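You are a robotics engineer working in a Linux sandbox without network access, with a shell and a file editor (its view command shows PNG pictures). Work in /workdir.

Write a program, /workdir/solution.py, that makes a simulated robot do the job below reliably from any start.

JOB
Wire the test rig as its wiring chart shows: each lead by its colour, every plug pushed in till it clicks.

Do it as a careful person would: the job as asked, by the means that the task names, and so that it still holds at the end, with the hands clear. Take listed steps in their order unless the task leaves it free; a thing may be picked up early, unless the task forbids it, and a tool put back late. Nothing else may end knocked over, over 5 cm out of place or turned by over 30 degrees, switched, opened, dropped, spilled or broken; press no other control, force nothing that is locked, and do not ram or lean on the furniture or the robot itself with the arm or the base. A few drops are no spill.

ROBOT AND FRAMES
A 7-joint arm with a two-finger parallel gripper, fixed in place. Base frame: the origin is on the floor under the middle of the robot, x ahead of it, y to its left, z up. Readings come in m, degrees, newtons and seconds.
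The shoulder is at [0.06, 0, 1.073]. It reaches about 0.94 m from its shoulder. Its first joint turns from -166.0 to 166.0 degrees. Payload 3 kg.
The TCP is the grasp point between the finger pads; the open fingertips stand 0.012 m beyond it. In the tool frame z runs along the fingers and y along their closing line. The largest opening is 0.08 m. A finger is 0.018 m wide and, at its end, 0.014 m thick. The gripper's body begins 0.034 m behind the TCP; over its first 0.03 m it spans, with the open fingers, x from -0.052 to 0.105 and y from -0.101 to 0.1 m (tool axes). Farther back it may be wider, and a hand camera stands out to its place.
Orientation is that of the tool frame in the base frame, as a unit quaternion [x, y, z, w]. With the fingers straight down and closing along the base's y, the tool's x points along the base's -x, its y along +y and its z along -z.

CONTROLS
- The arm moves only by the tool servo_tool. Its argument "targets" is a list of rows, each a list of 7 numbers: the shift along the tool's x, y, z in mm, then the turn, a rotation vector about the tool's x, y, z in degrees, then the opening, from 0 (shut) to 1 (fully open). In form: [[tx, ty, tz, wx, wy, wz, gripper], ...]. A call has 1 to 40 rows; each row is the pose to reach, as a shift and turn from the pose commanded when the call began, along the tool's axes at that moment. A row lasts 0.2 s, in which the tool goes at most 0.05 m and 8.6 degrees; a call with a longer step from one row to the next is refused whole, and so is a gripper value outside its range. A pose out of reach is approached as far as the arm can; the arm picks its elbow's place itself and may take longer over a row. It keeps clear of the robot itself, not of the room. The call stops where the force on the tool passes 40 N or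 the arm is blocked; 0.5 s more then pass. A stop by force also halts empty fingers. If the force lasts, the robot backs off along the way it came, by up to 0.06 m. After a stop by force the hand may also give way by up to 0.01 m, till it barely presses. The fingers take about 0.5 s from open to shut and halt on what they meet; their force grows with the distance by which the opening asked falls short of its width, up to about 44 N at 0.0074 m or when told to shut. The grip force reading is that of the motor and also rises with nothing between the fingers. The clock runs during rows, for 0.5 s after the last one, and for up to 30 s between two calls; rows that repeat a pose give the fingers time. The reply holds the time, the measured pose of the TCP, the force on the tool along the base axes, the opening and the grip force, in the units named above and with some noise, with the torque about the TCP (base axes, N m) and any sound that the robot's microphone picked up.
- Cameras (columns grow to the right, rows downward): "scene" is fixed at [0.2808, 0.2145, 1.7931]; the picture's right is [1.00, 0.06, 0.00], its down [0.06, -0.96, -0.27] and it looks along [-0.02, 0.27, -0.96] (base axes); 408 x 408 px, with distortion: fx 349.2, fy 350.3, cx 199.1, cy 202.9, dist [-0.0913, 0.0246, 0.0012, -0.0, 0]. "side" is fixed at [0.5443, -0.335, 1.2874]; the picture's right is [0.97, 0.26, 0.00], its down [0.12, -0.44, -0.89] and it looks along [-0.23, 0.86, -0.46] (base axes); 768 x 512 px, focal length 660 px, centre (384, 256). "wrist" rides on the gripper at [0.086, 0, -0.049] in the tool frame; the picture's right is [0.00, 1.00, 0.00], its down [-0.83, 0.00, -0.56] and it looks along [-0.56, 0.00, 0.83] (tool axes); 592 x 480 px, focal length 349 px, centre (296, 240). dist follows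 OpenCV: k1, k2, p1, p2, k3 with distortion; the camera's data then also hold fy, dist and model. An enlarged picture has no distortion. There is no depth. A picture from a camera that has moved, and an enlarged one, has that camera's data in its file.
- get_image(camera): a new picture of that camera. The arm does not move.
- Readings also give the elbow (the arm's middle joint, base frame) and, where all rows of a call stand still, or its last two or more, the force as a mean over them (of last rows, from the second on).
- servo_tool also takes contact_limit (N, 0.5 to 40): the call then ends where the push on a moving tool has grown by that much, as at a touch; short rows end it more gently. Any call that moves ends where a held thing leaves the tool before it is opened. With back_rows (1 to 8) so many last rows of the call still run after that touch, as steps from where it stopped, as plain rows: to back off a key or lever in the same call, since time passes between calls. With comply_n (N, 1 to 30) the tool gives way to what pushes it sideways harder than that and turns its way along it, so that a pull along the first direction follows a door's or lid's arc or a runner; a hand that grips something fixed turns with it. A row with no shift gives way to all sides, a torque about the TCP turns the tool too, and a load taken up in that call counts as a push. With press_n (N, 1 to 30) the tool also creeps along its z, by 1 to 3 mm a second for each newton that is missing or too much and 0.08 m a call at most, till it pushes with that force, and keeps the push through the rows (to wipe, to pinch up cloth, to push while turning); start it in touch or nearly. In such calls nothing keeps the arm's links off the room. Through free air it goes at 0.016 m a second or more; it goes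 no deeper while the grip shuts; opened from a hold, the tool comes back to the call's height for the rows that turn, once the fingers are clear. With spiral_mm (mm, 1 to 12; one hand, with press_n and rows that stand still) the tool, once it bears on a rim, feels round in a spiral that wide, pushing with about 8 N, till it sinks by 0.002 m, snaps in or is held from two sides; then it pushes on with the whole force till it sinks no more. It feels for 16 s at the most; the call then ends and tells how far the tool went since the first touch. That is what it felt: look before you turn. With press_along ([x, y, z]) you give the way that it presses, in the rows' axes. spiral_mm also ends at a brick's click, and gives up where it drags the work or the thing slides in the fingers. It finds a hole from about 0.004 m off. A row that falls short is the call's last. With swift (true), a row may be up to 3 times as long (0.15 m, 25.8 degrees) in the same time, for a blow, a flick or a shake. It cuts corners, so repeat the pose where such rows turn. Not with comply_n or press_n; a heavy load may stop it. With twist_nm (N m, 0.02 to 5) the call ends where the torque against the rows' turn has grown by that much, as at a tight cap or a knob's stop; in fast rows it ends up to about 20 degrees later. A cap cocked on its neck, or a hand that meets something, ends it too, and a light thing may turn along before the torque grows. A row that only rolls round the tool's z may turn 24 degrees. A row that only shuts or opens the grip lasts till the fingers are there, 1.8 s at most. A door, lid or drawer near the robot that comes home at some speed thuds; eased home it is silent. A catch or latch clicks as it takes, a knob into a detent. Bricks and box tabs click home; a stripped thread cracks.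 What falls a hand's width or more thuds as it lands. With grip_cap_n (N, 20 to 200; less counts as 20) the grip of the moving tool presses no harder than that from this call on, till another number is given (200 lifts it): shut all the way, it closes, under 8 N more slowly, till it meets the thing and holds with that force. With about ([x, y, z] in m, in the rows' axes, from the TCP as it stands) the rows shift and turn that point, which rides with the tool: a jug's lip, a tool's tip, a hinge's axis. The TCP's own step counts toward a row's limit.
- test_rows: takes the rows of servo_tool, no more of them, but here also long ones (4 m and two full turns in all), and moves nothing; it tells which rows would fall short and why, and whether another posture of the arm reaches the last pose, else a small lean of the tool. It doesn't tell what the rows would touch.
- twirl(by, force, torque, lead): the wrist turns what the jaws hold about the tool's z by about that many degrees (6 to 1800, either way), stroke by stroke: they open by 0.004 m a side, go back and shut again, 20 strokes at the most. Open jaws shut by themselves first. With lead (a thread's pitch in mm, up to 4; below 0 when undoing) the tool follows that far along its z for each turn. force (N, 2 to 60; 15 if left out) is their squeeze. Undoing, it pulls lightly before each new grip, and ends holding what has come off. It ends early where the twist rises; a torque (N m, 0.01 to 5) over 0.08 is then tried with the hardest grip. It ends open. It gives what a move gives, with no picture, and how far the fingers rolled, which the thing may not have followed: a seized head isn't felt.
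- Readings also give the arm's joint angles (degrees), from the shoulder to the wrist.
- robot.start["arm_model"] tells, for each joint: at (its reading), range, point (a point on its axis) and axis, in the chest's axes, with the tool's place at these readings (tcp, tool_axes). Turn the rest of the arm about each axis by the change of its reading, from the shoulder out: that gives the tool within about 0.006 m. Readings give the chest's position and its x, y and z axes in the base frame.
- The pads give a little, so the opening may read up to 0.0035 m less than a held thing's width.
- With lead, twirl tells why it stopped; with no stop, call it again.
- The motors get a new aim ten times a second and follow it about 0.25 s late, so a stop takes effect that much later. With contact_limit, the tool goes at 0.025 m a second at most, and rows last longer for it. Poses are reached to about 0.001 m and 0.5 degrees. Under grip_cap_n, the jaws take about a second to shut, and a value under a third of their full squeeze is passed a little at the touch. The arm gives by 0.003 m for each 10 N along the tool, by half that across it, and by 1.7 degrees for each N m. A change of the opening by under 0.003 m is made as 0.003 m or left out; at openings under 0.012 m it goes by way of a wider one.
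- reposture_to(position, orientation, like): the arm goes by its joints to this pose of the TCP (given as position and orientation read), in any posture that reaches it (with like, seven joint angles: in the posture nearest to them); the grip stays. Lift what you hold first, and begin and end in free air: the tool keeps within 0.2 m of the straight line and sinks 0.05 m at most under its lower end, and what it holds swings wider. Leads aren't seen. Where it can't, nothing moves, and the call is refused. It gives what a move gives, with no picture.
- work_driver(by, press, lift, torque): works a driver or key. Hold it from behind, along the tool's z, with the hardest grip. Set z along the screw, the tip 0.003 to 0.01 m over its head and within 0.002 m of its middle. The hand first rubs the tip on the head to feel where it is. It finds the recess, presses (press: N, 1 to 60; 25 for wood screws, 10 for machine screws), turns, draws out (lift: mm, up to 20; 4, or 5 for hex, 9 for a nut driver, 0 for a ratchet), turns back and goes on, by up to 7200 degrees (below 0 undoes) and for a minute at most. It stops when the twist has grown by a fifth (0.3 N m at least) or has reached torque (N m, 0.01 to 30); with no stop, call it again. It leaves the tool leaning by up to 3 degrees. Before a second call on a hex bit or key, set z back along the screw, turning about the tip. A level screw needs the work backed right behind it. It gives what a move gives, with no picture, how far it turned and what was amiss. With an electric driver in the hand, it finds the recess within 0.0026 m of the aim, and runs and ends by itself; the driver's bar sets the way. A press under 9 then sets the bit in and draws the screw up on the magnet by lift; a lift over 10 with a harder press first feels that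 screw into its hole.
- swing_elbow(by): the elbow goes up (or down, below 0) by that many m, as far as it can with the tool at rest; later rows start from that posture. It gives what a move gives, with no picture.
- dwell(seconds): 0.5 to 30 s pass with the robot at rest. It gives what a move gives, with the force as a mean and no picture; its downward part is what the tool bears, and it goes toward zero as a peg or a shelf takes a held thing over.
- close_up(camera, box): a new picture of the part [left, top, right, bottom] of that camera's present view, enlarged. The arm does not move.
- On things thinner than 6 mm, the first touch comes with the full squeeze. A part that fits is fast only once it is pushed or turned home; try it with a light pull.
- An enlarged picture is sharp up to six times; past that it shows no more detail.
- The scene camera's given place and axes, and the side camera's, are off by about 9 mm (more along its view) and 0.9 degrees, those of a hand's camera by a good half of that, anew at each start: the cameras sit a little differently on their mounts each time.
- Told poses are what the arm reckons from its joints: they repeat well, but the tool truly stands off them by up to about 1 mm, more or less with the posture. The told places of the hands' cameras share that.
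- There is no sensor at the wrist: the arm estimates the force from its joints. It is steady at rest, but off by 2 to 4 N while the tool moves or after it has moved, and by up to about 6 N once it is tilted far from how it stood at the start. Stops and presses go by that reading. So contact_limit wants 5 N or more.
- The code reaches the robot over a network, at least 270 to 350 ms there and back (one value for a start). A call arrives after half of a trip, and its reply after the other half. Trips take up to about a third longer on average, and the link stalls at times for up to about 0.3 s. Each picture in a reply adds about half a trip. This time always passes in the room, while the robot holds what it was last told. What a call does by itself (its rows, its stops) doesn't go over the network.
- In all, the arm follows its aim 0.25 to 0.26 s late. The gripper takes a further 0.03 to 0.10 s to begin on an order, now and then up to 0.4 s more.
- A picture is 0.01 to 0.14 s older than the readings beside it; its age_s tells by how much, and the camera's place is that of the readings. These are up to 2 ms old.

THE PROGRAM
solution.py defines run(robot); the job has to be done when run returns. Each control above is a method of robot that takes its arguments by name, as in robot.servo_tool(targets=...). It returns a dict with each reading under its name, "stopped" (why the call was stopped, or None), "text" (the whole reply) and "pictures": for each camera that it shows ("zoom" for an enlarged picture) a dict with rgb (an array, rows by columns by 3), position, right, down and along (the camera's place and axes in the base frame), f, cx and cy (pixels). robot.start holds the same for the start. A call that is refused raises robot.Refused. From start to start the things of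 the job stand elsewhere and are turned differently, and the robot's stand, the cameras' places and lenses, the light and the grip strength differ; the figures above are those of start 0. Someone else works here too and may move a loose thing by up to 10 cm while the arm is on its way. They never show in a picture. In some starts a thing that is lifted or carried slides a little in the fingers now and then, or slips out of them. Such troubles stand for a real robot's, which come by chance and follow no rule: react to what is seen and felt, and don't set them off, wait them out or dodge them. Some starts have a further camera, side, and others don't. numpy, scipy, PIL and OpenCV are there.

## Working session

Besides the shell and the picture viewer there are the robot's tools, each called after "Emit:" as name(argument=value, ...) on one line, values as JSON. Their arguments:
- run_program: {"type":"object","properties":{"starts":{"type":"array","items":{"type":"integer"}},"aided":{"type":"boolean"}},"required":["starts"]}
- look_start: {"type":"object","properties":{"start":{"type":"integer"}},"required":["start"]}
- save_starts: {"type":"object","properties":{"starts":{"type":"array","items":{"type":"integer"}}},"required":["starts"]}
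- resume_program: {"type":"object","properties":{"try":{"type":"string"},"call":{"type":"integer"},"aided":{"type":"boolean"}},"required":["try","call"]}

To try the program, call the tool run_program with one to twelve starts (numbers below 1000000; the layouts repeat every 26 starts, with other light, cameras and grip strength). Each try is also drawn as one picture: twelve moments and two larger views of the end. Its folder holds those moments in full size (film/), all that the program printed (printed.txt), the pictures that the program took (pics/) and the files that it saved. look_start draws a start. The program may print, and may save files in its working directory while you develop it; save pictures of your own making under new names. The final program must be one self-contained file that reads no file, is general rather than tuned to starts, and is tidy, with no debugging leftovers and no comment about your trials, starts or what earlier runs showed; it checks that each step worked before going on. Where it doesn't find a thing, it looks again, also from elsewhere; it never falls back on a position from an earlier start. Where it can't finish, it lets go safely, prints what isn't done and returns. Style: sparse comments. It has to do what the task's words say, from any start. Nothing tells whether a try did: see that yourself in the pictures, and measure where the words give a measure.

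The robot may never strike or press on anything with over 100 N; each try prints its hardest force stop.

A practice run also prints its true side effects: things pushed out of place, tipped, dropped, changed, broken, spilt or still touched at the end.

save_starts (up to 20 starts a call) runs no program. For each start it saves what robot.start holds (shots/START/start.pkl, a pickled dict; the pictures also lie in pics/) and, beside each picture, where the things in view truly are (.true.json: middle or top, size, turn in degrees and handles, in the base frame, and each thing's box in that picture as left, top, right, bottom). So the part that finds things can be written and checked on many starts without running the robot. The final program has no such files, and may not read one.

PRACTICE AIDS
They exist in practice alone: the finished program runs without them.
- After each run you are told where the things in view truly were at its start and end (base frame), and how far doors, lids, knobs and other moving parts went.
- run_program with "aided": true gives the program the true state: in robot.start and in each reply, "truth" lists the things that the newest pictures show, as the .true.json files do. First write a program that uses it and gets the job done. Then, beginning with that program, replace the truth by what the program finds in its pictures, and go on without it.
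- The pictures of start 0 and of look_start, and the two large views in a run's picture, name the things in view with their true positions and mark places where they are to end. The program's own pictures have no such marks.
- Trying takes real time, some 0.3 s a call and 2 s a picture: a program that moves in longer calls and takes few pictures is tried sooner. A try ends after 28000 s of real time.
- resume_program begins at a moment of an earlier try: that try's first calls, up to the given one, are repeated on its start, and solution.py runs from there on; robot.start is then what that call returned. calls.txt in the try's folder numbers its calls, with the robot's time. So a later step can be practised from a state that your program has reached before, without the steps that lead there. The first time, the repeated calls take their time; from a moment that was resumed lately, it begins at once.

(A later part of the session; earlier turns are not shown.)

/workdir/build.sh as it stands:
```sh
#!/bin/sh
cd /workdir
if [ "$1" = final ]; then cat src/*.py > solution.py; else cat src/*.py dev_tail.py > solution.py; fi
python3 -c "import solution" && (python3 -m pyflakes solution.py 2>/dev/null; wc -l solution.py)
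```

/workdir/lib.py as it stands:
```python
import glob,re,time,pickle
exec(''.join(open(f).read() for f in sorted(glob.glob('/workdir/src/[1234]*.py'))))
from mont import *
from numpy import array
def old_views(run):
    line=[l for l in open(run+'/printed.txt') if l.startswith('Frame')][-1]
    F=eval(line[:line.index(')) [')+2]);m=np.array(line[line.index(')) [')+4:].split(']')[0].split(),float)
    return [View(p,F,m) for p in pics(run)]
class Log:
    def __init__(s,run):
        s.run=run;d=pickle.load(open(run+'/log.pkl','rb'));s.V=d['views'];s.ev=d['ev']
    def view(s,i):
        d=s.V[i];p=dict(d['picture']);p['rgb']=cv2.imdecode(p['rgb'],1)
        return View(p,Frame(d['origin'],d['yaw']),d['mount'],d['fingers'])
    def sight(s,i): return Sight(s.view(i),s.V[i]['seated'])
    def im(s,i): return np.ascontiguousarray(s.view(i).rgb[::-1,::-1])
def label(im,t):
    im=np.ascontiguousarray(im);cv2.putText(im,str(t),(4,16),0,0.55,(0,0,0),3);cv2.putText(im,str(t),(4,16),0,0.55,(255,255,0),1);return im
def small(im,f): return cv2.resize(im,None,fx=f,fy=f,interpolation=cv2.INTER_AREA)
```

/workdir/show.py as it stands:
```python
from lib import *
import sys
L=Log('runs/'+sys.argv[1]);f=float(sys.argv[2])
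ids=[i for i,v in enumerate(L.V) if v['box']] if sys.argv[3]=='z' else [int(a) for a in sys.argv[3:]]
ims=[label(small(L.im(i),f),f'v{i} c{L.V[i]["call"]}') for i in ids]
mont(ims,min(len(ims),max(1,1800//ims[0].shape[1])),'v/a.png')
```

```bash
cd /workdir && cat src/10_head.py src/50_arm.py
```

```text
"""Wires the test rig as its chart shows.

Once the rig is found, all places are in its frame: x along the row of sockets,
y into the sockets, z up, with the origin on the table under the first socket.
"""
import itertools
from collections import Counter
from dataclasses import dataclass, replace

import cv2
import numpy as np
from scipy import ndimage
from scipy.optimize import least_squares, minimize
from scipy.spatial.transform import Rotation

MM = 0.001
EX, EY, EZ = np.eye(3)

# The rig as it is built: sockets, outline, and the coloured parts on its top.
SOCKETS = np.array([[x, 0, 42.4] for x in (0, 64, 128, 180, 232, 284, 336, 400, 464, 528, 580, 644)]) * MM
RIG_MIDDLE = 0.322
RIG_MARKS = [("yellow", (0, 31, 83), 24), ("blue", (64, 22, 66), 52), ("teal", (400, 20, 64), 44),
             ("yellow", (464, 31, 83), 24), ("yellow", (554, 22, 66), 84), ("purple", (644, 22, 66), 58)]
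MARK_HUES = {"yellow": (46, 13, 0.55), "blue": (220, 14, 0.55), "teal": (170, 24, 0.3), "purple": (272, 26, 0.33)}

# Leads by colour: hue in degrees; its spread and the saturations from doubtful to sure; length of the pin.
HUES = {"red": 1, "orange": 22, "yellow": 46, "green": 130, "blue": 222}
VIVID = {"red": (10, 0.28, 0.5), "orange": (11, 0.28, 0.52), "yellow": (13, 0.26, 0.5),
         "green": (36, 0.22, 0.4), "blue": (20, 0.38, 0.54)}
PIN = {"red": 0.0095, "orange": 0.0095, "green": 0.0095, "blue": 0.0095, "yellow": 0.014, "white": 0.014}
BODY_HALF, BODY_RADIUS = 0.014, 0.0065

# The arm, and the hand in the tool's frame.
FULL_STRETCH, WRIST_BACK, WRIST_ASIDE = 0.719, 0.207, 0.088
WIDE = 0.08
FINGER = np.array([[x, y, z] for x in (-10, 10) for y, z in ((0, 12), (15, 12), (0, -25), (38, -25))]) * MM
CAMERA_AT = np.array([0.086, 0, -0.049])
CAMERA_ALONG = np.array([-0.56, 0, 0.8285])


class Unfinished(Exception):
    """The job can't be carried on."""


def unit(v):
    return np.asarray(v, float) / np.linalg.norm(v)


def turn(axis, degrees):
    return Rotation.from_euler(axis, degrees, degrees=True).as_matrix()


def hand(yaw=0.0, tilt=0.0):
    """Tool axes: fingers down, the camera looking along yaw, the hand leaning back by tilt."""
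    return turn("z", yaw) @ turn("x", tilt) @ np.array([-EY, -EX, -EZ]).T


def heading(axis):
    return float(np.degrees(np.arctan2(-axis[0], axis[1])))


def tilt_of(axes):
    return float(-np.degrees(np.arcsin(axes[2, 0])))


def hsv(rgb):
    return np.moveaxis(cv2.cvtColor(np.asarray(rgb, np.float32) / 255, cv2.COLOR_RGB2HSV), -1, 0)


def hue_gap(a, b):
    return np.abs((a - b + 180) % 360 - 180)


def colour_name(rgb, pale):
    hue, saturation, _ = hsv(np.reshape(rgb, (1, 1, 3))).ravel()
    return "white" if saturation < pale else min(HUES, key=lambda c: hue_gap(hue, HUES[c]))


@dataclass
class Frame:
    origin: np.ndarray
    yaw: float

    @property
    def axes(self):
        return turn("z", self.yaw)

    def outward(self, points):
        return self.origin + points @ self.axes.T

    def then(self, step):
        return Frame(self.outward(np.asarray(step[:3])), self.yaw + step[3])


class View:
    """A picture with its camera, placed in a frame; mount is the camera's shift and turn on its mount."""

    def __init__(self, picture, frame, mount=np.zeros(6), fingers=()):
        self.picture, self.fingers = picture, list(fingers)
        self.rgb = np.ascontiguousarray(picture["rgb"], np.uint8)
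        axes = frame.axes.T @ np.array([picture["right"], picture["down"], picture["along"]], float).T
        self.eye = (np.asarray(picture["position"]) - frame.origin) @ frame.axes + axes @ mount[:3]
        self.axes = axes @ Rotation.from_rotvec(mount[3:]).as_matrix()
        self.f = np.array([picture["f"], picture.get("fy", picture["f"])], float)
        self.centre = np.array([picture["cx"], picture["cy"]], float) - 0.5
        self.dist = np.asarray(picture.get("dist", np.zeros(5)), float)

    def project(self, points):
        c = (np.asarray(points) - self.eye) @ self.axes
        xy = c[..., :2] / np.maximum(c[..., 2:], 1e-3)
        if self.dist.any():
            r2 = np.minimum((xy ** 2).sum(-1, keepdims=True), 1.5)
            xy = xy * (1 + self.dist[0] * r2 + self.dist[1] * r2 ** 2)
        return xy * self.f + self.centre

    def rays(self, pixels):
        lens = np.array([[self.f[0], 0, self.centre[0]], [0, self.f[1], self.centre[1]], [0, 0, 1]])
        xy = cv2.undistortPoints(np.asarray(pixels, float).reshape(-1, 1, 2), lens, self.dist)[:, 0]
        return np.c_[xy, np.ones(len(xy))] @ self.axes.T

    def sample(self, points, image=None):
        """The picture (or an image of its size) at a grid of places."""
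        uv = self.project(points).astype(np.float32)
        return cv2.remap(self.rgb if image is None else image, uv[..., 0], uv[..., 1], cv2.INTER_LINEAR)

    def shows(self, points, margin=0):
        uv = self.project(points)
        return ((uv >= margin) & (uv <= np.array(self.rgb.shape[1::-1]) - 1 - margin)).all(-1)


def grid(origin, across, down, columns, rows):
    return origin + np.asarray(columns)[None, :, None] * across + np.asarray(rows)[:, None, None] * down


# ---------------------------------------------------------------- arm

class Arm:
    """Moves and pictures in the current frame. Keeps track of the pose last commanded."""

    def __init__(self, robot):
        self.robot = robot
        self.frame = Frame(np.zeros(3), 0.0)
        self.mount = np.zeros(6)
        self.reply = robot.start
        self.sounds = set()
        self.aim = self.measured()
        self.opening = float(robot.start["grip_width"])
        self.shoulder = robot.start["chest position"] + np.array(robot.start["arm_model"]["point"][0])

    def measured(self):
        return np.array(self.reply["position"], float), Rotation.from_quat(self.reply["orientation"])

    @property
    def place(self):
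        return (self.measured()[0] - self.frame.origin) @ self.frame.axes

    @property
    def axes(self):
        return self.frame.axes.T @ self.measured()[1].as_matrix()

    @property
    def force(self):
        return np.array(self.reply.get("mean force", self.reply["ft_force"]), float) @ self.frame.axes

    @property
    def width(self):
        return float(self.reply["grip_width"])

    def has_heard(self, *sounds):
        """Whether one of these sounds came since that was last asked."""
        found = self.sounds.intersection(sounds)
        self.sounds -= found
        return bool(found)

    def listen(self, reply):
        self.sounds.update(s for s in ("snap", "click", "pop") if s in str(reply.get("heard")))

    def note(self, reply, aim=None):
        self.reply = reply
        self.listen(reply)
        place, rotation = self.measured()
        if aim is not None and not reply["stopped"]:
            off, twist = place - aim[0], (aim[1].inv() * rotation).as_rotvec()
            if np.linalg.norm(off) < 0.004 and np.linalg.norm(twist) < 0.03:
                place, rotation = aim[0] + 0.3 * off, aim[1] * Rotation.from_rotvec(0.3 * twist)
        self.aim = place, rotation

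    def move(self, *poses, opening=None, step=0.035, hold=0, **options):
        """Goes through (place, axes) poses in straight lines; tells whether it came to the last."""
        if opening is not None:
            self.opening = opening
        path = [self.aim]
        for place, axes in poses:
            (a, ra), b = path[-1], self.frame.outward(np.asarray(place, float))
            twist = (ra.inv() * Rotation.from_matrix(self.frame.axes @ axes)).as_rotvec()
            count = int(max(np.linalg.norm(b - a) / step, np.degrees(np.linalg.norm(twist)) / 7.5)) + 1
            path += [(a + (b - a) * t, ra * Rotation.from_rotvec(twist * t)) for t in np.arange(1, count + 1) / count]
        path = path[1:] + path[-1:] * hold
        goal = path[-1]
        while path:
            part, path = path[:40], path[40:]
            start, back = self.aim[0], self.aim[1].inv()
            rows = [np.r_[back.apply(p - start) / MM, (back * r).as_rotvec(degrees=True),
                          min(self.opening / WIDE, 1)].tolist() for p, r in part]
            self.note(self.robot.servo_tool(targets=rows, **options), part[-1])
            if self.reply["stopped"] or not self.is_at(part[-1]):
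                break
        return self.is_at(goal)

    def is_at(self, pose):
        place, rotation = self.measured()
        return np.linalg.norm(place - pose[0]) < 0.004 and (rotation.inv() * pose[1]).magnitude() < 0.03

    def travel(self, place, axes, **options):
        """A move through free air, in another posture of the arm if need be."""
        if self.move((place, axes), **options):
            return True
        goal = self.frame.outward(np.asarray(place, float)), Rotation.from_matrix(self.frame.axes @ axes)
        try:
            self.note(self.robot.reposture_to(position=goal[0].tolist(), orientation=goal[1].as_quat().tolist()))
        except self.robot.Refused:
            return False
        return self.is_at(goal)

    def grip(self, opening):
        self.move(opening=opening, hold=2)
        self.aim = self.measured()

    def nudge(self, shift, **options):
        """Shifts the pose commanded, so that a push that is on stays on."""
        place, rotation = self.aim
        self.move(((place - self.frame.origin) @ self.frame.axes + shift, self.frame.axes.T @ rotation.as_matrix()),
                  **options)

    def press(self, direction, force, **options):
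        self.move(hold=6, press_n=force, press_along=(direction @ self.axes).tolist(), **options)
        self.aim = self.measured()

    def spare_reach(self, place, axes):
        """How far the arm is from its full stretch at this pose."""
        along = self.frame.axes @ axes[:, 2]
        wrist = self.frame.outward(place) - WRIST_BACK * along - self.shoulder
        aside = np.linalg.norm(np.cross(wrist, along)) - WRIST_ASIDE
        return FULL_STRETCH - np.hypot(wrist @ along, aside)

    def look(self, camera="wrist", box=None):
        reply = self.robot.get_image(camera=camera) if box is None else self.robot.close_up(camera=camera, box=box)
        self.listen(reply)
        picture = reply["pictures"][camera if box is None else "zoom"]
        if camera != "wrist":
            return View(picture, self.frame)
        fingers = [self.place + ((FINGER + self.width / 2 * EY) * [1, side, 1]) @ self.axes.T for side in (-1, 1)]
        return View(picture, self.frame, self.mount, fingers)

    def box_round(self, place, width):
        """The part of the hand camera's picture round a place."""
        offset = Rotation.from_quat(self.robot.start["orientation"]).apply((place - self.place) @ self.axes)
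        view = View(self.robot.start["pictures"]["wrist"], Frame(np.array(self.robot.start["position"]), 0.0), self.mount)
        size = np.array(view.rgb.shape[1::-1])
        half = size * width / size[0] / 2
        middle = np.clip(view.project(offset), half, size - half)
        return np.r_[middle - half, middle + half].round().astype(int).tolist()

    def look_at(self, target, distance, yaw=0.0, tilt=0.0, zoom=None):
        """A picture centred on the target; the hand leans back further where the arm wouldn't reach."""
        for lean in np.arange(tilt, 50, 3):
            axes = hand(yaw, lean)
            place = np.asarray(target) - axes @ (CAMERA_ALONG * distance + CAMERA_AT)
            if self.spare_reach(place, axes) > 0.015:
                break
        self.travel(place, axes, opening=WIDE)
        return self.look(box=zoom and self.box_round(target, zoom))
```

```bash
cd /workdir && cat src/30_plugs.py src/35_held.py
```

```text
# ---------------------------------------------------------------- plugs on the table

@dataclass
class Plug:
    colour: str
    place: np.ndarray  # middle of the body
    yaw: float
    pitch: float = 0.0
    score: float = 0.0

    @property
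    def axes(self):
        """x to the side, y toward the pin, z up."""
        return turn("z", self.yaw) @ turn("x", self.pitch)

    def outward(self, points):
        return self.place + np.asarray(points) @ self.axes.T


def turned_shape(sections, sides):
    """Corners of a solid about y from (y, half width) sections in mm, with flats up and sideways."""
    a = (np.arange(sides) + 0.5) * 2 * np.pi / sides
    return np.array([np.c_[r * np.cos(a), np.full(sides, y * np.cos(np.pi / sides)), r * np.sin(a)]
                     for y, r in sections]) * MM / np.cos(np.pi / sides)


BODY = turned_shape([(14, 5.8), (13, 6.6), (-11.2, 6.6), (-14, 4.7)], 16).reshape(-1, 3)
BOOT = turned_shape([(-14, 3.8), (-24, 2.6)], 16).reshape(-1, 3)
PIN_SHAPE = turned_shape([(14, 2.5), (28, 2.5)], 8).reshape(-1, 3)


def ramp(x, low, high):
    return np.clip((x - low) / (high - low), 0, 1)


def paint(view, solids, grow=0):
    """Mask of the picture covered by convex solids."""
    mask = np.zeros(view.rgb.shape[:2], np.uint8)
    for points in solids:
        if ((points - view.eye) @ view.axes[:, 2]).min() > 0.01:
            cv2.fillConvexPoly(mask, cv2.convexHull(view.project(points).round().astype(np.int32)), 1)
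    return cv2.dilate(mask, cv2.getStructuringElement(cv2.MORPH_ELLIPSE, (2 * grow + 1,) * 2)) > 0


def table_places(view):
    rows, columns = np.indices(view.rgb.shape[:2])
    rays = np.dstack([(np.dstack([columns, rows]) - view.centre) / view.f, np.ones(rows.shape)]) @ view.axes.T
    return view.eye + rays * (view.eye[2] / np.maximum(-rays[..., 2:], 0.05))


def vivid_map(rgb, colour):
    spread, low, high = VIVID[colour]
    h, s, v = hsv(rgb)
    gap = hue_gap(h, HUES[colour])
    if colour == "red":
        gap = np.where(h > 180, gap / 3, gap)
    return ramp(gap, spread + 2, spread - 2) * ramp(s, low, high) * ramp(v, 0.06, 0.12)


def table_mask(rgb, usable, sure):
    """The usable pixels that lie within the table's top, given some that surely do."""
    ratio = np.log((rgb + 8.0) / (np.median(rgb[sure], 0) + 8))
    alike = usable & (np.abs(ratio.mean(2)) < 0.7) & (np.ptp(ratio, axis=2) < 0.16)
    alike = cv2.morphologyEx(alike.astype(np.uint8), cv2.MORPH_OPEN, np.ones((13, 13), np.uint8)) | sure
    return usable & (cv2.fillConvexPoly(np.zeros_like(alike), cv2.convexHull(cv2.findNonZero(alike)), 1) > 0)


class Sight:
    """A view of the table in front of the rig, with a map for each lead of how surely a pixel belongs to it."""

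    def __init__(self, view, seated=()):
        self.view = view
        rgb = cv2.GaussianBlur(view.rgb, (0, 0), 0.7)
        x, y, _ = np.moveaxis(table_places(view), -1, 0)
        usable = (np.abs(x - RIG_MIDDLE) < 0.6) & (y > -0.34) & (y < -0.005) & ~paint(view, view.fingers, 8)
        usable &= ~paint(view, [np.r_[BODY, BOOT] + SOCKETS[k] - BODY_HALF * EY for k in seated], 2)
        sure = usable & (y > -0.2) & (np.abs(x - RIG_MIDDLE) < 0.4)
        self.valid = table_mask(rgb, usable, sure) if sure.any() else sure
        maps = {colour: vivid_map(rgb, colour) for colour in HUES}
        weight = self.valid.astype(np.float32)
        around = cv2.blur(rgb[..., 0] * weight, (121, 121)) / np.maximum(cv2.blur(weight, (121, 121)), 1e-4)
        window = min(int(0.025 * view.f[0] / view.eye[2]), 58) * 2 + 1
        table = cv2.medianBlur(np.where(self.valid, rgb[..., 0], np.clip(around, 0, 255)).astype(np.uint8), window)
        maps["white"] = ramp((rgb[..., 0] + 8.0) / (table + 8.0), 1.14, 1.38) * ramp(hsv(rgb)[1], 0.34, 0.26)
        maps["white"] *= 1 - cv2.dilate(np.maximum(maps["yellow"], maps["orange"]), np.ones((3, 3), np.uint8))
        self.maps = {colour: (m * self.valid).astype(np.float32) for colour, m in maps.items()}


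def pick(image, pixels, order=1):
    return ndimage.map_coordinates(image, [pixels[..., 1], pixels[..., 0]], order=order, mode="nearest")


def plug_scores(view, own, others, places, yaws):
    """How well a plug's outline fits the lead's pixels at each place and yaw."""
    axis = np.c_[-np.sin(np.radians(yaws)), np.cos(np.radians(yaws)), np.zeros(len(yaws))][None]
    sight = places - view.eye
    sight = (sight / np.linalg.norm(sight, axis=1, keepdims=True))[:, None]
    side = np.cross(axis, sight)
    sine = np.linalg.norm(side, axis=-1, keepdims=True)
    side, bulge = side / sine, 5.5 * MM * np.sqrt(np.maximum(1 - sine ** 2, 0)) / sine
    lenient = np.maximum(own, 0.6 * others)

    def mean(image, along, across, front=0.0):
        a, c = (g.ravel()[:, None, None, None] * MM for g in np.meshgrid(along, across))
        return pick(image, view.project(places[:, None] + (a + front) * axis + c * side), 0).mean(0)

    body = mean(lenient, np.arange(-11, 13, 3.3), [-4.6, -2, 2, 4.6])
    tail = mean(lenient, [-16, -19, -22, -25, -28, -31], [-0.5, 0.5])
    flanks = mean(own, np.arange(-12, 13, 4), [-9, 9])
    neck = mean(own, [-20, -23, -26], [-6.2, 6.2])
    ahead = mean(own, [17, 20], [-4.5, -3.5, 0, 3.5, 4.5], bulge)
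    return body + 0.45 * (tail - 1) - 0.5 * flanks - 0.4 * neck - 0.4 * ahead


def find_plugs(sight, colours):
    """The plugs that lie in sight, at most two of a colour."""
    view, maps, plugs, yaws = sight.view, sight.maps, [], np.arange(-180, 180, 6.0)
    per_mm = MM * view.f[0] / view.eye[2]
    for colour in colours:
        own = maps[colour]
        others = np.max([m for c, m in maps.items() if c != colour], 0)
        stride = max(int(1.3 * per_mm), 1)
        thick = cv2.GaussianBlur(own, (0, 0), 3.2 * per_mm)[::stride, ::stride]
        rows, columns = np.nonzero(thick > max(0.5, np.sort(thick, None)[-1500]))
        if not len(rows):
            continue
        rays = view.rays(np.c_[columns, rows] * stride)
        places = view.eye + rays * (BODY_RADIUS - view.eye[2]) / rays[:, 2:]
        scores = plug_scores(view, own, others, places, yaws)
        for _ in range(2):
            i, j = np.unravel_index(scores.argmax(), scores.shape)
            plug = Plug(colour, places[i], yaws[j], score=float(scores[i, j]))
            if plug.score < 0.5:
                break
            if view.shows(plug.outward(np.r_[BODY, BOOT]), 2).all():
                plugs.append(plug)
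            scores[(np.abs((places - plug.place) @ plug.axes) < [0.011, 0.028, 1]).all(1)] = 0
    return plugs


def outline_points(view, plug):
    """Points of the plug's own frame along its outline in the picture, with their outward normals there."""
    points, normals = [], []
    for solid, other in ((BODY, BOOT), (BOOT, BODY)):
        uv = view.project(plug.outward(solid)).astype(np.float32)
        cover = cv2.convexHull(view.project(plug.outward(other)).astype(np.float32))
        hull = cv2.convexHull(uv, returnPoints=False)[:, 0]
        for i, j in zip(hull, np.roll(hull, -1)):
            run = uv[j] - uv[i]
            if solid is BOOT and abs(solid[i, 1] - solid[j, 1]) < MM:
                continue
            count = int(np.linalg.norm(solid[j] - solid[i]) / 0.003) + 1
            for t in (np.arange(count) + 0.5) / count:
                if cv2.pointPolygonTest(cover, tuple(map(float, uv[i] + t * run)), True) < -1.5:
                    points.append(solid[i] + t * (solid[j] - solid[i]))
                    normals.append(unit([run[1], -run[0]]))
    return np.array(points), np.array(normals)


def refine_plug(plug, sights):
    """Fits the plug's place, yaw and pitch to its outline. Score: the share that fits."""
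    def posed(q):
        return Plug(plug.colour, q[:3] * MM, q[3], q[4])

    q, share = np.r_[plug.place / MM, plug.yaw, plug.pitch], 0.0
    for reach in (6, 4, 2.5, 2):
        edges, total = [], 0
        for sight in sights:
            view, own = sight.view, sight.maps[plug.colour]
            points, normals = outline_points(view, posed(q))
            per_mm = MM * view.f[0] / ((q[:3] * MM - view.eye) @ view.axes[:, 2])
            steps = np.linspace(-reach, reach, 41) * per_mm
            lines = view.project(posed(q).outward(points))[:, None] + steps[:, None] * normals[:, None]
            across = max(0.6 * per_mm, 1.2) * normals[:, None]
            fall = pick(own, lines - 1.5 * across) - pick(own, lines + 1.5 * across)
            change = np.linalg.norm([pick(c, lines - across) - pick(c, lines + across)
                                     for c in np.moveaxis(view.rgb.astype(np.float32), -1, 0)], axis=0)
            best = (ramp(fall, 0.1, 0.5) * change * (1 - 0.3 * np.linspace(-1, 1, 41) ** 2)).argmax(1)
            index = np.arange(len(best))
            sure = fall[index, best] > 0.3
            edges.append((view, points[sure], normals[sure] / per_mm, lines[index, best][sure]))
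            total += len(points)

        def misses(x):
            out = [((view.project(posed(x).outward(p)) - uv) * n).sum(1) for view, p, n, uv in edges]
            return np.concatenate(out + [[(x[2] - BODY_RADIUS / MM) * (0.3 if len(sights) > 1 else 3), x[4] * 0.1]])

        fit = least_squares(misses, q, loss="soft_l1", f_scale=0.3, max_nfev=15)
        q, share = fit.x, np.sum(np.abs(fit.fun[:-2]) < 0.7) / total
    return Plug(plug.colour, q[:3] * MM, (q[3] + 180) % 360 - 180, q[4], float(share))


def place_plug(plug, sights):
    """The plug as close sights show it near where it was thought to lie; None where they don't agree."""
    found, across = [], []
    for sight in sights:
        seen = min(find_plugs(sight, [plug.colour]), key=lambda p: np.linalg.norm(p.place - plug.place), default=None)
        if seen is None or np.linalg.norm(seen.place - plug.place) > 0.03:
            return None
        ray = unit(seen.place - sight.view.eye)
        found.append(seen)
        across.append(np.eye(3) - np.outer(ray, ray))
    place = np.linalg.solve(sum(across), sum(a @ p.place for a, p in zip(across, found)))
    if max(np.linalg.norm(a @ (place - p.place)) for a, p in zip(across, found)) > 0.005:
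        return None
    return refine_plug(Plug(plug.colour, place, max(found, key=lambda p: p.score).yaw), sights)


def lies_still(plug, sight):
    others = np.max([m for c, m in sight.maps.items() if c != plug.colour] + [~sight.valid], 0)
    score = plug_scores(sight.view, sight.maps[plug.colour], others, plug.place[None], plug.yaw + np.arange(-4, 5, 4))
    return score.max() > 0.5


def clutter_round(plug, sights):
    """Points near the plug that the sights show as filled by a lead, and which of them are its own lead's."""
    offsets = np.mgrid[-70:71:2, -116:51:2, 2:53:2].reshape(3, -1).T * MM
    points = plug.place * [1, 1, 0] + offsets @ turn("z", plug.yaw).T
    votes, empty = np.zeros((len(PIN), len(points)), int), np.zeros(len(points), bool)
    for sight in sights:
        view, pixels = sight.view, sight.view.project(points)
        seen = view.shows(points) & (pick(sight.valid.astype(np.uint8), pixels, 0) > 0)
        itself = paint(view, [plug.outward(BODY), plug.outward(BOOT)], 4)
        pin = paint(view, [plug.outward(PIN_SHAPE)], 4)
        filled = itself | pin
        for k, colour in enumerate(PIN):
            lead = ndimage.binary_dilation(ndimage.binary_erosion(sight.maps[colour] > 0.5), iterations=2)
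            filled |= lead
            if colour == plug.colour:
                lead &= ~itself
            if colour in (plug.colour, "white"):
                lead &= ~pin
            votes[k] += seen & (pick(lead.astype(np.uint8), pixels, 0) > 0)
        empty |= seen & (pick(filled.astype(np.uint8), pixels, 0) == 0)
    keep = (votes.max(0) >= 2) & ~empty
    return points[keep], votes.argmax(0)[keep] == list(PIN).index(plug.colour)


def follow_cable(plug, points):
    """(place, yaw) every few millimetres along the cable behind a plug, from the points of its lead."""
    place, back = plug.outward(-0.024 * EY), -plug.axes[:, 1]
    trail = [(place, plug.yaw)]
    while len(trail) < 14:
        near = points[np.linalg.norm((points - place - 0.007 * back) * [1, 1, 0.7], axis=1) < 0.005]
        if len(near) < 3:
            break
        back = unit(back + 1.5 * unit(near.mean(0) - place) * [1, 1, 0.3])
        place = near.mean(0)
        trail.append((place, heading(-back)))
    return trail


# ---------------------------------------------------------------- the plug in the hand

def plug_edges():
    """Points along the edges of a plug that show from behind and above, with the way that each edge runs."""
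    front, waist, back, end = turned_shape([(13, 6.5), (-11, 6.5), (-14, 4.65), (-24, 2.7)], 8)
    lines = [(ring[k - 1], ring[k]) for ring in (front, front, waist, back, end) for k in (1, 2, 3)]
    lines += [(ring[k - 1], ring[k]) for ring in (waist, waist, back) for k in (0, 4)]
    lines += [(front[k], waist[k]) for k in (1, 2)] + [(waist[k], back[k]) for k in range(4)]
    lines += [(waist[k], (waist[k] + waist[j]) / 2) for k, j in ((4, 5), (7, 6))]
    lines += [np.array([[side * 3.9, -15, 0], [side * 2.7, -24, 0]]) * MM for side in (-1, 1)]
    return np.array([(a + t * (b - a), unit(b - a)) for a, b in lines for t in (0.2, 0.5, 0.8)]).transpose(1, 0, 2)


EDGE_POINTS, EDGE_RUNS = plug_edges()
ROLLS = (-18, -9, 0, 9, 18)


class Edges:
    """Tells how strongly a picture shows the edges of a plug that is in or before a socket."""

    def __init__(self, view, socket):
        self.view = view
        image = cv2.GaussianBlur(np.sqrt(view.rgb.astype(np.float32) + 10), (0, 0), 1.3)
        gx, gy = (cv2.Sobel(image, -1, *d) / 8 for d in ((1, 0), (0, 1)))
        across = np.array([np.linalg.norm(gy * np.cos(a) - gx * np.sin(a), axis=2) for a in np.arange(8) * np.pi / 8])
        edge = np.maximum(across - 1.5 * np.roll(across, 4, 0) - 0.015, 0)
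        edge = edge / (edge + 0.15) * np.where(paint(view, turned_shape([(0, 9.6)], 16) + SOCKETS[socket]), 0.5, 1)
        self.soft, self.sharp = (ndimage.gaussian_filter(edge, (0, blur, blur)) for blur in (2.8, 0.8))

    def strength(self, maps, plug, roll, shifts=np.zeros((1, 3))):
        places, onward = (plug.outward(p @ turn("y", roll)) for p in (EDGE_POINTS, EDGE_POINTS + MM * EDGE_RUNS))
        run = self.view.project(onward) - self.view.project(places)
        direction = (np.arctan2(run[:, 1], run[:, 0]) * 8 / np.pi).round() % 8
        u, v = np.moveaxis(self.view.project(places + shifts[:, None]), -1, 0)
        return ndimage.map_coordinates(maps, [direction + 0 * u, v, u], order=int(len(shifts) == 1)).mean(1)


def shown_colour(plug, view):
    patch = grid(np.array([0, -12, 5]) * MM, MM * EX, MM * np.array([0, -1, -0.25]), np.arange(-2, 3), np.arange(10))
    return colour_name(np.median(view.sample(plug.outward(patch)), (0, 1)), 0.36)


def fit_held(guess, view, socket):
    """The plug between the fingers, from its edges in an enlarged picture."""
    edges = Edges(view, socket)
    side, sight = guess.axes[:, 0], unit(guess.place - view.eye)
    basis = np.array([side, sight, np.cross(side, sight)]) * MM

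    def posed(q):
        return Plug(guess.colour, guess.place + q[:3] @ basis, guess.yaw + q[3], guess.pitch + q[4])

    def misfit(q, maps):
        unlikely = 0.0005 * q[3] ** 2 + 0.003 * abs(q[1]) + 0.001 * abs(q[4])
        return unlikely - edges.strength(maps, posed(q), q[5])[0]

    shifts, starts, fits = np.mgrid[-1.5:1.6:0.5, -10:11:5, -9:9:0.4].reshape(3, -1).T, [], []
    for pitch, roll in itertools.product(np.arange(-30, 31, 2.5), ROLLS):
        scores = edges.strength(edges.soft, replace(guess, pitch=guess.pitch + pitch), roll, shifts @ basis)
        starts.append((scores.max(), *shifts[scores.argmax()], 0, pitch, roll))
    for _, *q in sorted(starts)[-6:]:
        for maps in (edges.soft, edges.sharp):
            simplex = q + np.r_[np.zeros((1, 6)), np.diag([0.25, 2, 0.25, 1.5, 1.5, 4])]
            fit = minimize(misfit, q, (maps,), "Nelder-Mead", options={"initial_simplex": simplex, "xatol": 0.05})
            q = fit.x
        fits.append(fit)
    best = min(fits, key=lambda f: f.fun)
    plug = posed(best.x)
    return replace(plug, colour=shown_colour(plug, view), score=-float(best.fun))


def seat_of(socket, view):
    """The plug that stands in a socket, as far out as the picture shows it."""
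    edges, home = Edges(view, socket), Plug("", SOCKETS[socket] - BODY_HALF * EY, 0.0)
    shifts = np.mgrid[-2:2.1:0.25, -12:3:0.25, 0:1].reshape(3, -1).T * MM
    scores = np.max([edges.strength(edges.sharp, home, roll, shifts) for roll in ROLLS], 0)
    plug = replace(home, place=home.place + shifts[scores.argmax()], score=float(scores.max()))
    return replace(plug, colour=shown_colour(plug, view))
```

```bash
cd /workdir && cat src/40_grasps.py src/20_rig.py src/25_chart.py
```

```text
# ---------------------------------------------------------------- grasps

def slab(x, y, z):
    return grid(z * EZ, EX, EY, np.linspace(*x), np.linspace(*y)).reshape(-1, 3) * MM


HAND_UNDERSIDE = np.r_[slab((-21, 21, 5), (-102, 102, 25), -34), slab((68, 115, 5), (-14, 14, 4), -38),
                       slab((-52, -28, 3), (-30, 30, 5), -58), slab((-32, 32, 3), (-104, 104, 9), -56),
                       slab((-10, 10, 3), (-46, 46, 12), -26), slab((-10, 10, 3), (-30, 30, 7), 3)]
LEAST_SLANT, MOST_SLANT = -5, 28  # of the hand to a plug that it is to push in


@dataclass
class Grasp:
    place: np.ndarray
    yaw: float
    tilt: float
    opening: float
    cost: float
    tow_to: tuple = None  # (place, yaw) of the hand, where the grasp only serves to draw the plug clear

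    @property
    def axes(self):
        return hand(self.yaw, self.tilt)


def hand_fits(place, axes, seated):
    """Whether the hand keeps off the table, the rig and the plugs in it."""
    x, y, z = (place + HAND_UNDERSIDE @ axes.T).T
    height = np.select([y > 0.05, y > 0.004, y > -0.004, y > -0.008], [0.2, 0.09, 0.076, 0.015], 0.003)
    for k in seated:
        height = np.maximum(height, (np.abs(x - SOCKETS[k, 0]) < 0.008) * (y > -0.034) * 0.0495)
    return bool((z > height).all())


def grip_place(point, yaw, tilt, clearance=0.001):
    lowest = clearance + 0.012 * np.cos(np.radians(tilt)) + 0.009 * abs(np.sin(np.radians(tilt)))
    down = hand(yaw, tilt)[:, 2]
    return point + down * max(lowest - point[2], 0.003) / down[2]


def plain_grasp_fits(plug, seated):
    return abs(plug.yaw) < 80 and hand_fits(grip_place(plug.place, plug.yaw, 14), hand(plug.yaw, 14), seated)


def crowding(plug, points):
    """From 0 to 1, how near these points of leads come to where the fingers would go."""
    aside, ahead, _ = np.abs((points - plug.place) @ turn("z", plug.yaw)).T
    gap = np.hypot(np.maximum(aside - 0.015, 0) * 0.8, np.maximum(ahead - 0.008, 0)).min(initial=1)
    return np.exp(-(gap / 0.015) ** 2)


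def hanging(sockets):
    """Roughly where a lead hangs from one socket or between two."""
    a, x = np.linspace(0, np.pi, 80), SOCKETS[sockets, 0]
    out = np.sin(a) ** 0.8
    return np.c_[x.mean() + np.ptp(x) / 2 * np.cos(a), -0.038 - (0.144 - 0.25 * np.ptp(x)) * out, 0.042 - 0.04 * out]


def hindrance(plug, sockets):
    """How much a lead in these sockets would be in the way of taking the plug."""
    return crowding(plug, hanging(sockets)) + 0.6 * (plain_grasp_fits(plug, ()) > plain_grasp_fits(plug, sockets))


def first_lead(plugs, lying, chart):
    """The colour to begin with, so that the leads get in each other's way as little as may be."""
    colours = sorted({p.colour for p in plugs})
    cost = Counter()
    for first, later in itertools.permutations(colours, 2):
        cost[first, later] = 0.01 * (chart.index(first) < chart.index(later))
        for plug in plugs:
            if plug.colour == first:
                cost[first, later] += 1.5 * crowding(plug, lying[later])
            elif plug.colour == later:
                cost[first, later] += hindrance(plug, [k for k, c in enumerate(chart) if c == first])
    return min(itertools.permutations(colours), key=lambda o: sum(map(cost.get, itertools.combinations(o, 2))))[0]


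def free_spots(plug, obstacles, seated, spare_reach):
    """(cost, plug) for places near by where the plug could lie and be easy to take."""
    spots = []
    for aside, y in itertools.product(np.arange(-0.09, 0.1, 0.015), np.arange(-0.06, -0.2, -0.015)):
        spot = Plug(plug.colour, np.array([plug.place[0] + aside, y, BODY_RADIUS]), 0.0)
        if spare_reach(spot.place, hand(0, 12)) > 0.005 and plain_grasp_fits(spot, seated):
            spots.append((2 * crowding(spot, obstacles) + 5 * np.linalg.norm(spot.place - plug.place), spot))
    return sorted(spots, key=lambda s: s[0])


class Planner:
    """Weighs the ways of taking hold of a plug, or of its cable, among the leads round it."""

    def __init__(self, plug, sights, seated, spare_reach, tried):
        self.plug, self.seated, self.spare_reach, self.tried = plug, seated, spare_reach, tried
        points, own = clutter_round(plug, sights)
        self.trail = follow_cable(plug, points[own])
        line = np.array([plug.outward(-0.018 * EY)] + [place for place, _ in self.trail])
        tail = own & (np.linalg.norm((points[:, None] - line) * [1, 1, 0.4], axis=2).min(1) < 0.0075)
        self.clutter, self.own = points[~tail], own[~tail]

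    def hold(self, point, yaw, tilt, clearance, lanes):
        """The best grasp of a point with the hand set so, over (opening, shift aside) lanes in mm; None if none."""
        yaw = (yaw + 180) % 360 - 180
        place, axes = grip_place(point, yaw, tilt, clearance), hand(yaw, tilt)
        if not -80 < yaw < 150 or not hand_fits(place, axes, self.seated) or self.spare_reach(place, axes) < 0.004:
            return None
        ahead, aside, up = ((place - self.clutter) @ axes).T / MM
        weight = ramp(np.abs(ahead), 12, 8) * (self.clutter[:, 2] > clearance)
        grasps = []
        for opening, shift in lanes:
            out = np.abs(aside - shift) - opening / 2
            under = weight @ ramp(out, 16, 12)
            brushed = (weight * (1 + 4 * self.own)) @ ramp(out - 1.3 * np.clip(up - 6, 0, 16), 17, 11)
            cost = min(under / 15, 3) + under / 150 + brushed / 200 + (abs(opening - lanes[0][0]) + abs(shift)) / 30
            at = place - shift * MM * axes[:, 1]
            cost += 2 * sum(np.linalg.norm(at - g.place) < 0.008 and hue_gap(yaw, g.yaw) < 20 for g in self.tried)
            grasps.append(Grasp(at, yaw, tilt, opening * MM, cost))
        return min(grasps, key=lambda g: g.cost)

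    def cheapest(self, options, lanes):
        best = None
        for cost, *setting in sorted(options, key=lambda o: o[0]):
            if best and cost >= best.cost:
                break
            grasp = self.hold(*setting, lanes)
            if grasp and (not best or grasp.cost + cost < best.cost):
                best = replace(grasp, cost=grasp.cost + cost)
        return best

    def direct(self, socket):
        """A grasp of the plug's body with which it can go into the socket."""
        plug, options = self.plug, []
        for tilt in (12, 17, 21, 6, 0, -8, -16):
            slant = tilt - plug.pitch
            at_socket = SOCKETS[socket] - 0.016 * EY - 0.008 * hand(0, slant)[:, 2]
            if LEAST_SLANT + 3 < slant < MOST_SLANT - 3 and self.spare_reach(at_socket, hand(0, slant)) > 0.008:
                options += [(abs(swing) / 22 + abs(slant - 12) / 20 + abs(along + 2) / 14 + (clearance - 1) / 3,
                             plug.outward(along * MM * EY), plug.yaw + swing, tilt, clearance * MM)
                            for swing in (0, 10, -10, 20, -20, 30, -30, 40, -40) for along in (-2, -7, 3)
                            for clearance in ((1, 4.5) if tilt == 0 else (1,))]
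        return self.cheapest(options, ((26, 0), (18, 0), (22, -3), (22, 3), (32, -7), (32, 7)))

    def tow(self, obstacles):
        """A grasp of the plug or its cable, and where to draw it so that the plug lies clear."""
        plug, tows = self.plug, []
        obstacles = np.r_[obstacles, self.clutter[::4]]
        spots = [s for s in free_spots(plug, obstacles, self.seated, self.spare_reach)
                 if np.linalg.norm(s[1].place - plug.place) > 0.02][:40]
        for n, (point, yaw) in enumerate([(plug.place, plug.yaw)] + self.trail[:-1]):
            options = [(abs(swing) / 50 + abs(tilt - 4) / 30 + n / 25, point, yaw + swing + flip, tilt, 0.0003)
                       for swing in (0, 20, -20, 40, -40) for flip in (0, 180) for tilt in (4, 12, 20, -10)]
            grasp = self.cheapest(options, ((16, 0), (10, 0), (16, 4), (16, -4)) if n else ((28, 0), (19, 0)))
            for cost, spot in spots if grasp else ():
                swing = np.clip(grasp.yaw - plug.yaw, -80, 150) - grasp.yaw
                end = (spot.place + turn("z", swing) @ (grasp.place - plug.place)) * [1, 1, 0]
                end[2] = grip_place(spot.place, 0, grasp.tilt)[2]
                if end[1] < -0.25 or not all(
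                        hand_fits(grasp.place + t * (end - grasp.place), hand(grasp.yaw + t * swing, grasp.tilt),
                                  self.seated) for t in (0.25, 0.5, 0.75, 1)):
                    continue
                way = np.linspace(grasp.place, end, 8)[1:, None, :2]
                met = np.linalg.norm((obstacles[:, :2] - way) * [0.6, 1], axis=2).min(1, initial=1) < 0.012
                pushed = np.maximum.accumulate(met).mean() * np.linalg.norm(end - grasp.place)
                lag = n * abs(spot.place[0] - plug.place[0])
                tows.append(replace(grasp, cost=grasp.cost + cost + 10 * pushed + lag, tow_to=(end, grasp.yaw + swing)))
        return min(tows, key=lambda g: g.cost, default=None)


# ---------------------------------------------------------------- rig and chart

def colour_blobs(view):
    h, s, v = hsv(cv2.GaussianBlur(view.rgb, (0, 0), 0.8))
    blobs = {}
    for name, (hue, spread, saturation) in MARK_HUES.items():
        mask = ((hue_gap(h, hue) < spread) & (s > saturation) & (v > 0.12)).astype(np.uint8)
        if name != "yellow":
            mask = cv2.morphologyEx(cv2.medianBlur(mask, 3), cv2.MORPH_CLOSE, np.ones((11, 11), np.uint8))
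        count, _, stats, centres = cv2.connectedComponentsWithStats(cv2.medianBlur(mask, 5))
        order = sorted(range(1, count), key=lambda i: -stats[i, 4])[:8]
        blobs[name] = [(centres[i], np.sqrt(stats[i, 4])) for i in order if stats[i, 4] >= 20]
    return blobs


def find_rig(view):
    """The rig's (x, y, z, yaw) in the view's frame, from the row of its coloured parts; None if unseen."""
    blobs = colour_blobs(view)
    marks = np.array([m[1] for m in RIG_MARKS]) * MM

    def matches(pose):
        places = Frame(pose[:3], pose[3]).outward(marks)
        found = []
        for k, ((name, _, size), place, uv) in enumerate(zip(RIG_MARKS, places, view.project(places))):
            scale = max((place - view.eye) @ view.axes[:, 2], 0.05) / view.f[0]
            near = [(np.linalg.norm(c - uv) * scale, k, tuple(c)) for c, side in blobs[name]
                    if 0.5 < side * scale / (size * MM) < 1.7]
            if near and min(near)[0] < 0.025:
                found.append(min(near))
        return found

    best, best_score = None, 0
    for i, j in itertools.combinations(range(len(marks)), 2):
        length = marks[j, 0] - marks[i, 0]
        for (a, _), (b, _) in itertools.product(blobs[RIG_MARKS[i][0]], blobs[RIG_MARKS[j][0]]):
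            rays = view.rays([a, b])
            if length < 0.3 or rays[:, 2].max() > -0.1 or np.allclose(a, b):
                continue
            rays /= -rays[:, 2:]
            span = rays[1] - rays[0]
            yaw = np.degrees(np.arctan2(span[1], span[0]))
            first = view.eye + rays[0] * length / np.linalg.norm(span)
            pose = np.r_[first - turn("z", yaw) @ marks[i], yaw]
            found = matches(pose)
            score = sum(1 - 20 * miss for miss, _, _ in found)
            if len(found) >= 4 and score > best_score:
                best, best_score = (pose, found), score
    if best is None:
        return None
    pose, found = best
    seen, pixels = marks[[f[1] for f in found]], np.array([f[2] for f in found])
    return least_squares(lambda q: (view.project(Frame(q[:3], q[3]).outward(seen)) - pixels).ravel(),
                         pose, loss="soft_l1", x_scale=[0.01, 0.01, 0.01, 1]).x


RING_STEP = 0.00025


def ring_scores(view, socket, reach):
    """How well a socket's metal ring fits at each shift over the rig's face."""
    t = np.arange(-44, 45) * RING_STEP
    radius = np.hypot(*np.meshgrid(t, t))
    ring = np.exp(-0.5 * ((radius - 0.0078) / 0.001) ** 2).astype(np.float32)
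    mask = ((radius > 0.005) & (radius < 0.0108)).astype(np.float32)
    g = np.arange(-44 - round(reach / RING_STEP), 45 + round(reach / RING_STEP)) * RING_STEP
    face = view.sample(grid(socket, EX, EZ, g, g)).min(2).astype(np.float32)
    scores = cv2.matchTemplate(face, ring, cv2.TM_CCOEFF_NORMED, mask=mask)
    return np.where(np.abs(scores) <= 1, scores, 0)


def ring_peak(scores):
    inner = scores[1:-1, 1:-1]
    i, j = np.array(np.unravel_index(inner.argmax(), inner.shape)) + 1

    def between(a, b, c):
        return np.clip(0.5 * (a - c) / min(a - 2 * b + c, -1e-9), -1, 1)

    middle = len(scores) // 2
    shift = [j - middle + between(*scores[i, j - 1:j + 2]), 0, i - middle + between(*scores[i - 1:i + 2, j])]
    return np.array(shift) * RING_STEP, scores[i, j]


def find_rings(view, reach):
    """(socket number, pixel) of each ring that shows clearly within reach of where it should be."""
    clear = [k for k, s in enumerate(SOCKETS) if view.shows(s, 25)
             and np.sum((s - view.eye) ** 2) / -view.eye[1] / view.f[0] < 0.0016]
    if not clear:
        return []
    shift, _ = ring_peak(sum(np.maximum(ring_scores(view, SOCKETS[k], reach), 0) ** 2 for k in clear))
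    rings = []
    for k in clear:
        fine, score = ring_peak(ring_scores(view, SOCKETS[k] + shift, 0.004))
        if score > 0.55:
            rings.append((k, view.project(SOCKETS[k] + shift + fine)))
    return rings


def adjust(sightings, frame, table=None):
    """Fits the rig's frame and the hand camera's mount to ring sightings, and to the table's height if given."""
    def misses(q):
        moved, mount = frame.then(np.r_[q[:3] * MM, q[3]]), np.r_[q[4:7] * MM, np.radians(q[7:])]
        out = [(View(picture, moved, mount).project(SOCKETS[[k for k, _ in rings]]) - [uv for _, uv in rings]).ravel()
               for picture, rings in sightings if rings]
        out += [q[4:7] / 8, q[7:] / 0.8, [0 if table is None else (moved.origin[2] - table) / MM * 30]]
        return np.concatenate(out)

    fit = least_squares(misses, np.zeros(10))
    fit = least_squares(misses, fit.x, loss="soft_l1")
    q = fit.x
    return (frame.then(np.r_[q[:3] * MM, q[3]]), np.r_[q[4:7] * MM, np.radians(q[7:])],
            float(np.sqrt(np.mean(fit.fun[:-7] ** 2))))


def chart_corners(view):
    """Pixels of the sheet's corners, clockwise from its upper left; None if there is no whole sheet."""
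    light = cv2.GaussianBlur(view.rgb.min(2), (0, 0), 1)
    mask = (light > (np.percentile(light, 95) + np.median(light)) / 2).astype(np.uint8)
    outlines, _ = cv2.findContours(mask, cv2.RETR_EXTERNAL, cv2.CHAIN_APPROX_SIMPLE)
    if not outlines:
        return None
    outline = max(outlines, key=cv2.contourArea)
    corners = cv2.convexHull(outline)[:, 0].astype(float)

    def cross(a, b):
        return a[:, 0] * b[:, 1] - a[:, 1] * b[:, 0]

    while len(corners) > 4:  # drop the side that adds the least area when its neighbours are drawn on
        sides = np.roll(corners, -1, 0) - corners
        before, after = np.roll(sides, 1, 0), np.roll(sides, -1, 0)
        beyond = cross(sides, after) / (cross(before, after) + 1e-9)
        k = np.where(beyond >= 0, np.abs(beyond * cross(before, sides)), np.inf).argmin()
        corners[k] += beyond[k] * before[k]
        corners = np.delete(corners, (k + 1) % len(corners), 0)
    area = cv2.contourArea(corners.astype(np.float32))
    if len(corners) < 4 or area < 0.05 * light.size or cv2.contourArea(outline) < 0.8 * area:
        return None
    rays = view.rays(corners)
    rays /= rays[:, 1:2]
    low, high = np.split(np.argsort(rays[:, 2]), 2)
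    return corners[[*high[np.argsort(rays[high, 0])], *low[np.argsort(-rays[low, 0])]]]


def read_chart(view):
    """The colour that the chart gives to each socket; None if it can't be read."""
    corners = chart_corners(view)
    if corners is None:
        return None
    flatten = cv2.getPerspectiveTransform(np.float32(corners), np.float32([[0, 0], [600, 0], [600, 450], [0, 450]]))
    sheet = cv2.warpPerspective(view.rgb, flatten, (600, 450)).astype(np.float32)
    paper = np.percentile(sheet[172:186], 70, axis=0)
    sheet = cv2.GaussianBlur(np.minimum(sheet / ndimage.median_filter(paper, (61, 1)), 1), (0, 0), 0.8)
    _, s, v = hsv(255 * sheet)
    colours = []
    for column in (44.5 + 790 * SOCKETS[:, 0]).round().astype(int):
        beside = sheet[88:116, column - 12:column + 13].min(2).mean(1)
        row = 88 + np.diff(beside).argmax() + 4  # the wire's stub begins under the drawn module
        stub = np.s_[row:row + 6, column - 9:column + 10]
        colours.append(colour_name(255 * sheet[stub].mean(0)[(s * v)[stub].mean(0).argmax()], 0.25))
    return colours if all(colours.count(c) == 2 for c in colours) else None
```

```bash
cd /workdir && grep -n thud runs/009_*/trace.txt; ls runs; cat tr.sh ends.py; nproc
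```

```text
runs/009_start19/trace.txt:224:   199 t443 look_at [431.8, -148.2, 258.9] F [0.4, 2.6, 0.4] w 79.6 thud 
003_start0
004_start0
005_start0
006_start1
006_start11
006_start13
006_start15
006_start16
006_start19
006_start21
006_start22
006_start24
006_start36
006_start4
006_start5
007_start0
008_start0
009_start16
009_start19
009_start21
009_start36
010_start36
#!/bin/sh
# tr.sh run from to
python3 - "$@" <<'PY'
import sys,re
run,a,b=sys.argv[1],int(sys.argv[2]),int(sys.argv[3])
for l in open(f'/workdir/runs/{run}/trace.txt'):
    m=re.match(r'\s*\[?(\d+)(?:-(\d+))?',l)
    if not m: print(l[:200].rstrip());continue
    n=int(m[2] or m[1])
    if a<=n<=b and not re.search(r'\] (survey|approach|lies_still.*True)',l):
        if '->' in l:
            h,t=l.split('->',1);l=h.split('(')[0]+' '.join(re.findall(r'v\d+',h))+' ->'+t
        print(l.replace(', ',' ')[:250].rstrip())
PY
from lib import *
import sys
R=sorted(glob.glob(f'runs/{sys.argv[1]}_*'))
mont([label(Log(r).im(-1)[130:400],r[5:]) for r in R],3 if len(R)>4 else 2,'v/a.png')
for r in R:
    L=Log(r)
    S=[e[3][1] for e in L.ev if e[0]=='seat_of']
    print(r[5:],''.join(s['colour'][0] for s in S),'y',[round(float(s['place'][1]*1000+14),1) for s in S],'min s',round(min(s['score'] for s in S),2) if S else None)
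    H=[e[3][1]['score'] for e in L.ev if e[0]=='fit_held'];A=[e[3] for e in L.ev if e[0]=='aim_ring']
    print('   held',len(H),np.round(sorted(H)[:3],2),'ring',np.round(sorted(a[1] for a in A)[:3],2),(np.array([a[0] for a in A]).mean(0)*1000).round(1),(np.array([a[0] for a in A]).std(0)*1000).round(1))
2
```

```bash
cd /workdir && ./tr.sh 009_start19 186 204; ./build.sh
```

```text
[188-188] place_plug v52 v53 -> <orange [474.0 -82.3 8.9] yaw 19.0 pitch 0.7 s 0.94>
[188-188] plan v52 v53 -> <G [485.0 -111.7 12.9] yaw 23 tilt 4 open 16 TOW ([474.9 -196.4 13.6] 4.075) cost 0.55>
   189 t423 approach [484.9 -111.8 110.4] F [-0.9 1.6 -1.2] w 79.6
[190-190] plan v52 v53 v54 -> <G [487.1 -118.4 12.9] yaw 20 tilt 4 open 16 TOW ([474.6 -203.4 13.6] 0.381) cost 0.62>
   191 t426 take [488.3 -122.8 73.0] F [0.4 2.0 0.7] w 15.9
   192 t428 take [487.4 -120.8 42.9] F [-0.6 3.5 0.1] w 15.9
   193 t429 take [487.4 -118.6 21.1] F [0.5 1.8 0.1] w 15.9
   194 t431 take [487.4 -118.5 12.8] F [0.0 3.1 0.0] w 15.9
   195 t432 take [487.4 -118.5 12.8] F [0.1 3.3 -0.3] w 2.8
[190-195] take  -> True
   196 t437 connect [474.4 -203.4 14.4] F [-0.4 2.5 0.9] w 2.8
[184-196] connect  -> True
   197 t438 let_go [474.4 -203.4 14.0] F [-0.7 2.0 1.1] w 13.8
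   198 t441 let_go [474.1 -210.6 109.2] F [-1.6 1.9 -1.5] w 13.8
   199 t443 look_at [431.8 -148.2 258.9] F [0.4 2.6 0.4] w 79.6 thud
[198-200] next_plug  -> (<orange [432.7 -158.7 6.5] yaw 60.0 pitch 0.0 s 1.00> 6)
[204-204] place_plug v56 v57 -> <orange [431.9 -158.8 7.5] yaw 60.9 pitch -1.5 s 1.00>
[204-204] plan v56 v57 -> <G [435.0 -160.5 14.6] yaw 61 tilt 12 open 26  cost 0.15>
1340 solution.py
```

```bash
cd /workdir && python3 show.py 009_start19 1 54 55 56 57; grep -n "^ *19[5-9]\|^ *200" runs/009_start19/calls.txt | cut -c1-200; ls runs/009_start19/film
```

```text
195:195 432.4 s servo_tool
196:196 437.1 s servo_tool
197:197 438.4 s servo_tool
198:198 440.6 s servo_tool
199:199 442.8 s servo_tool
200:200 443.1 s get_image
00_0s.png
01_24s.png
02_47s.png
03_100s.png
04_127s.png
05_168s.png
06_231s.png
07_293s.png
08_367s.png
09_455s.png
10_562s.png
11_672s.png
```

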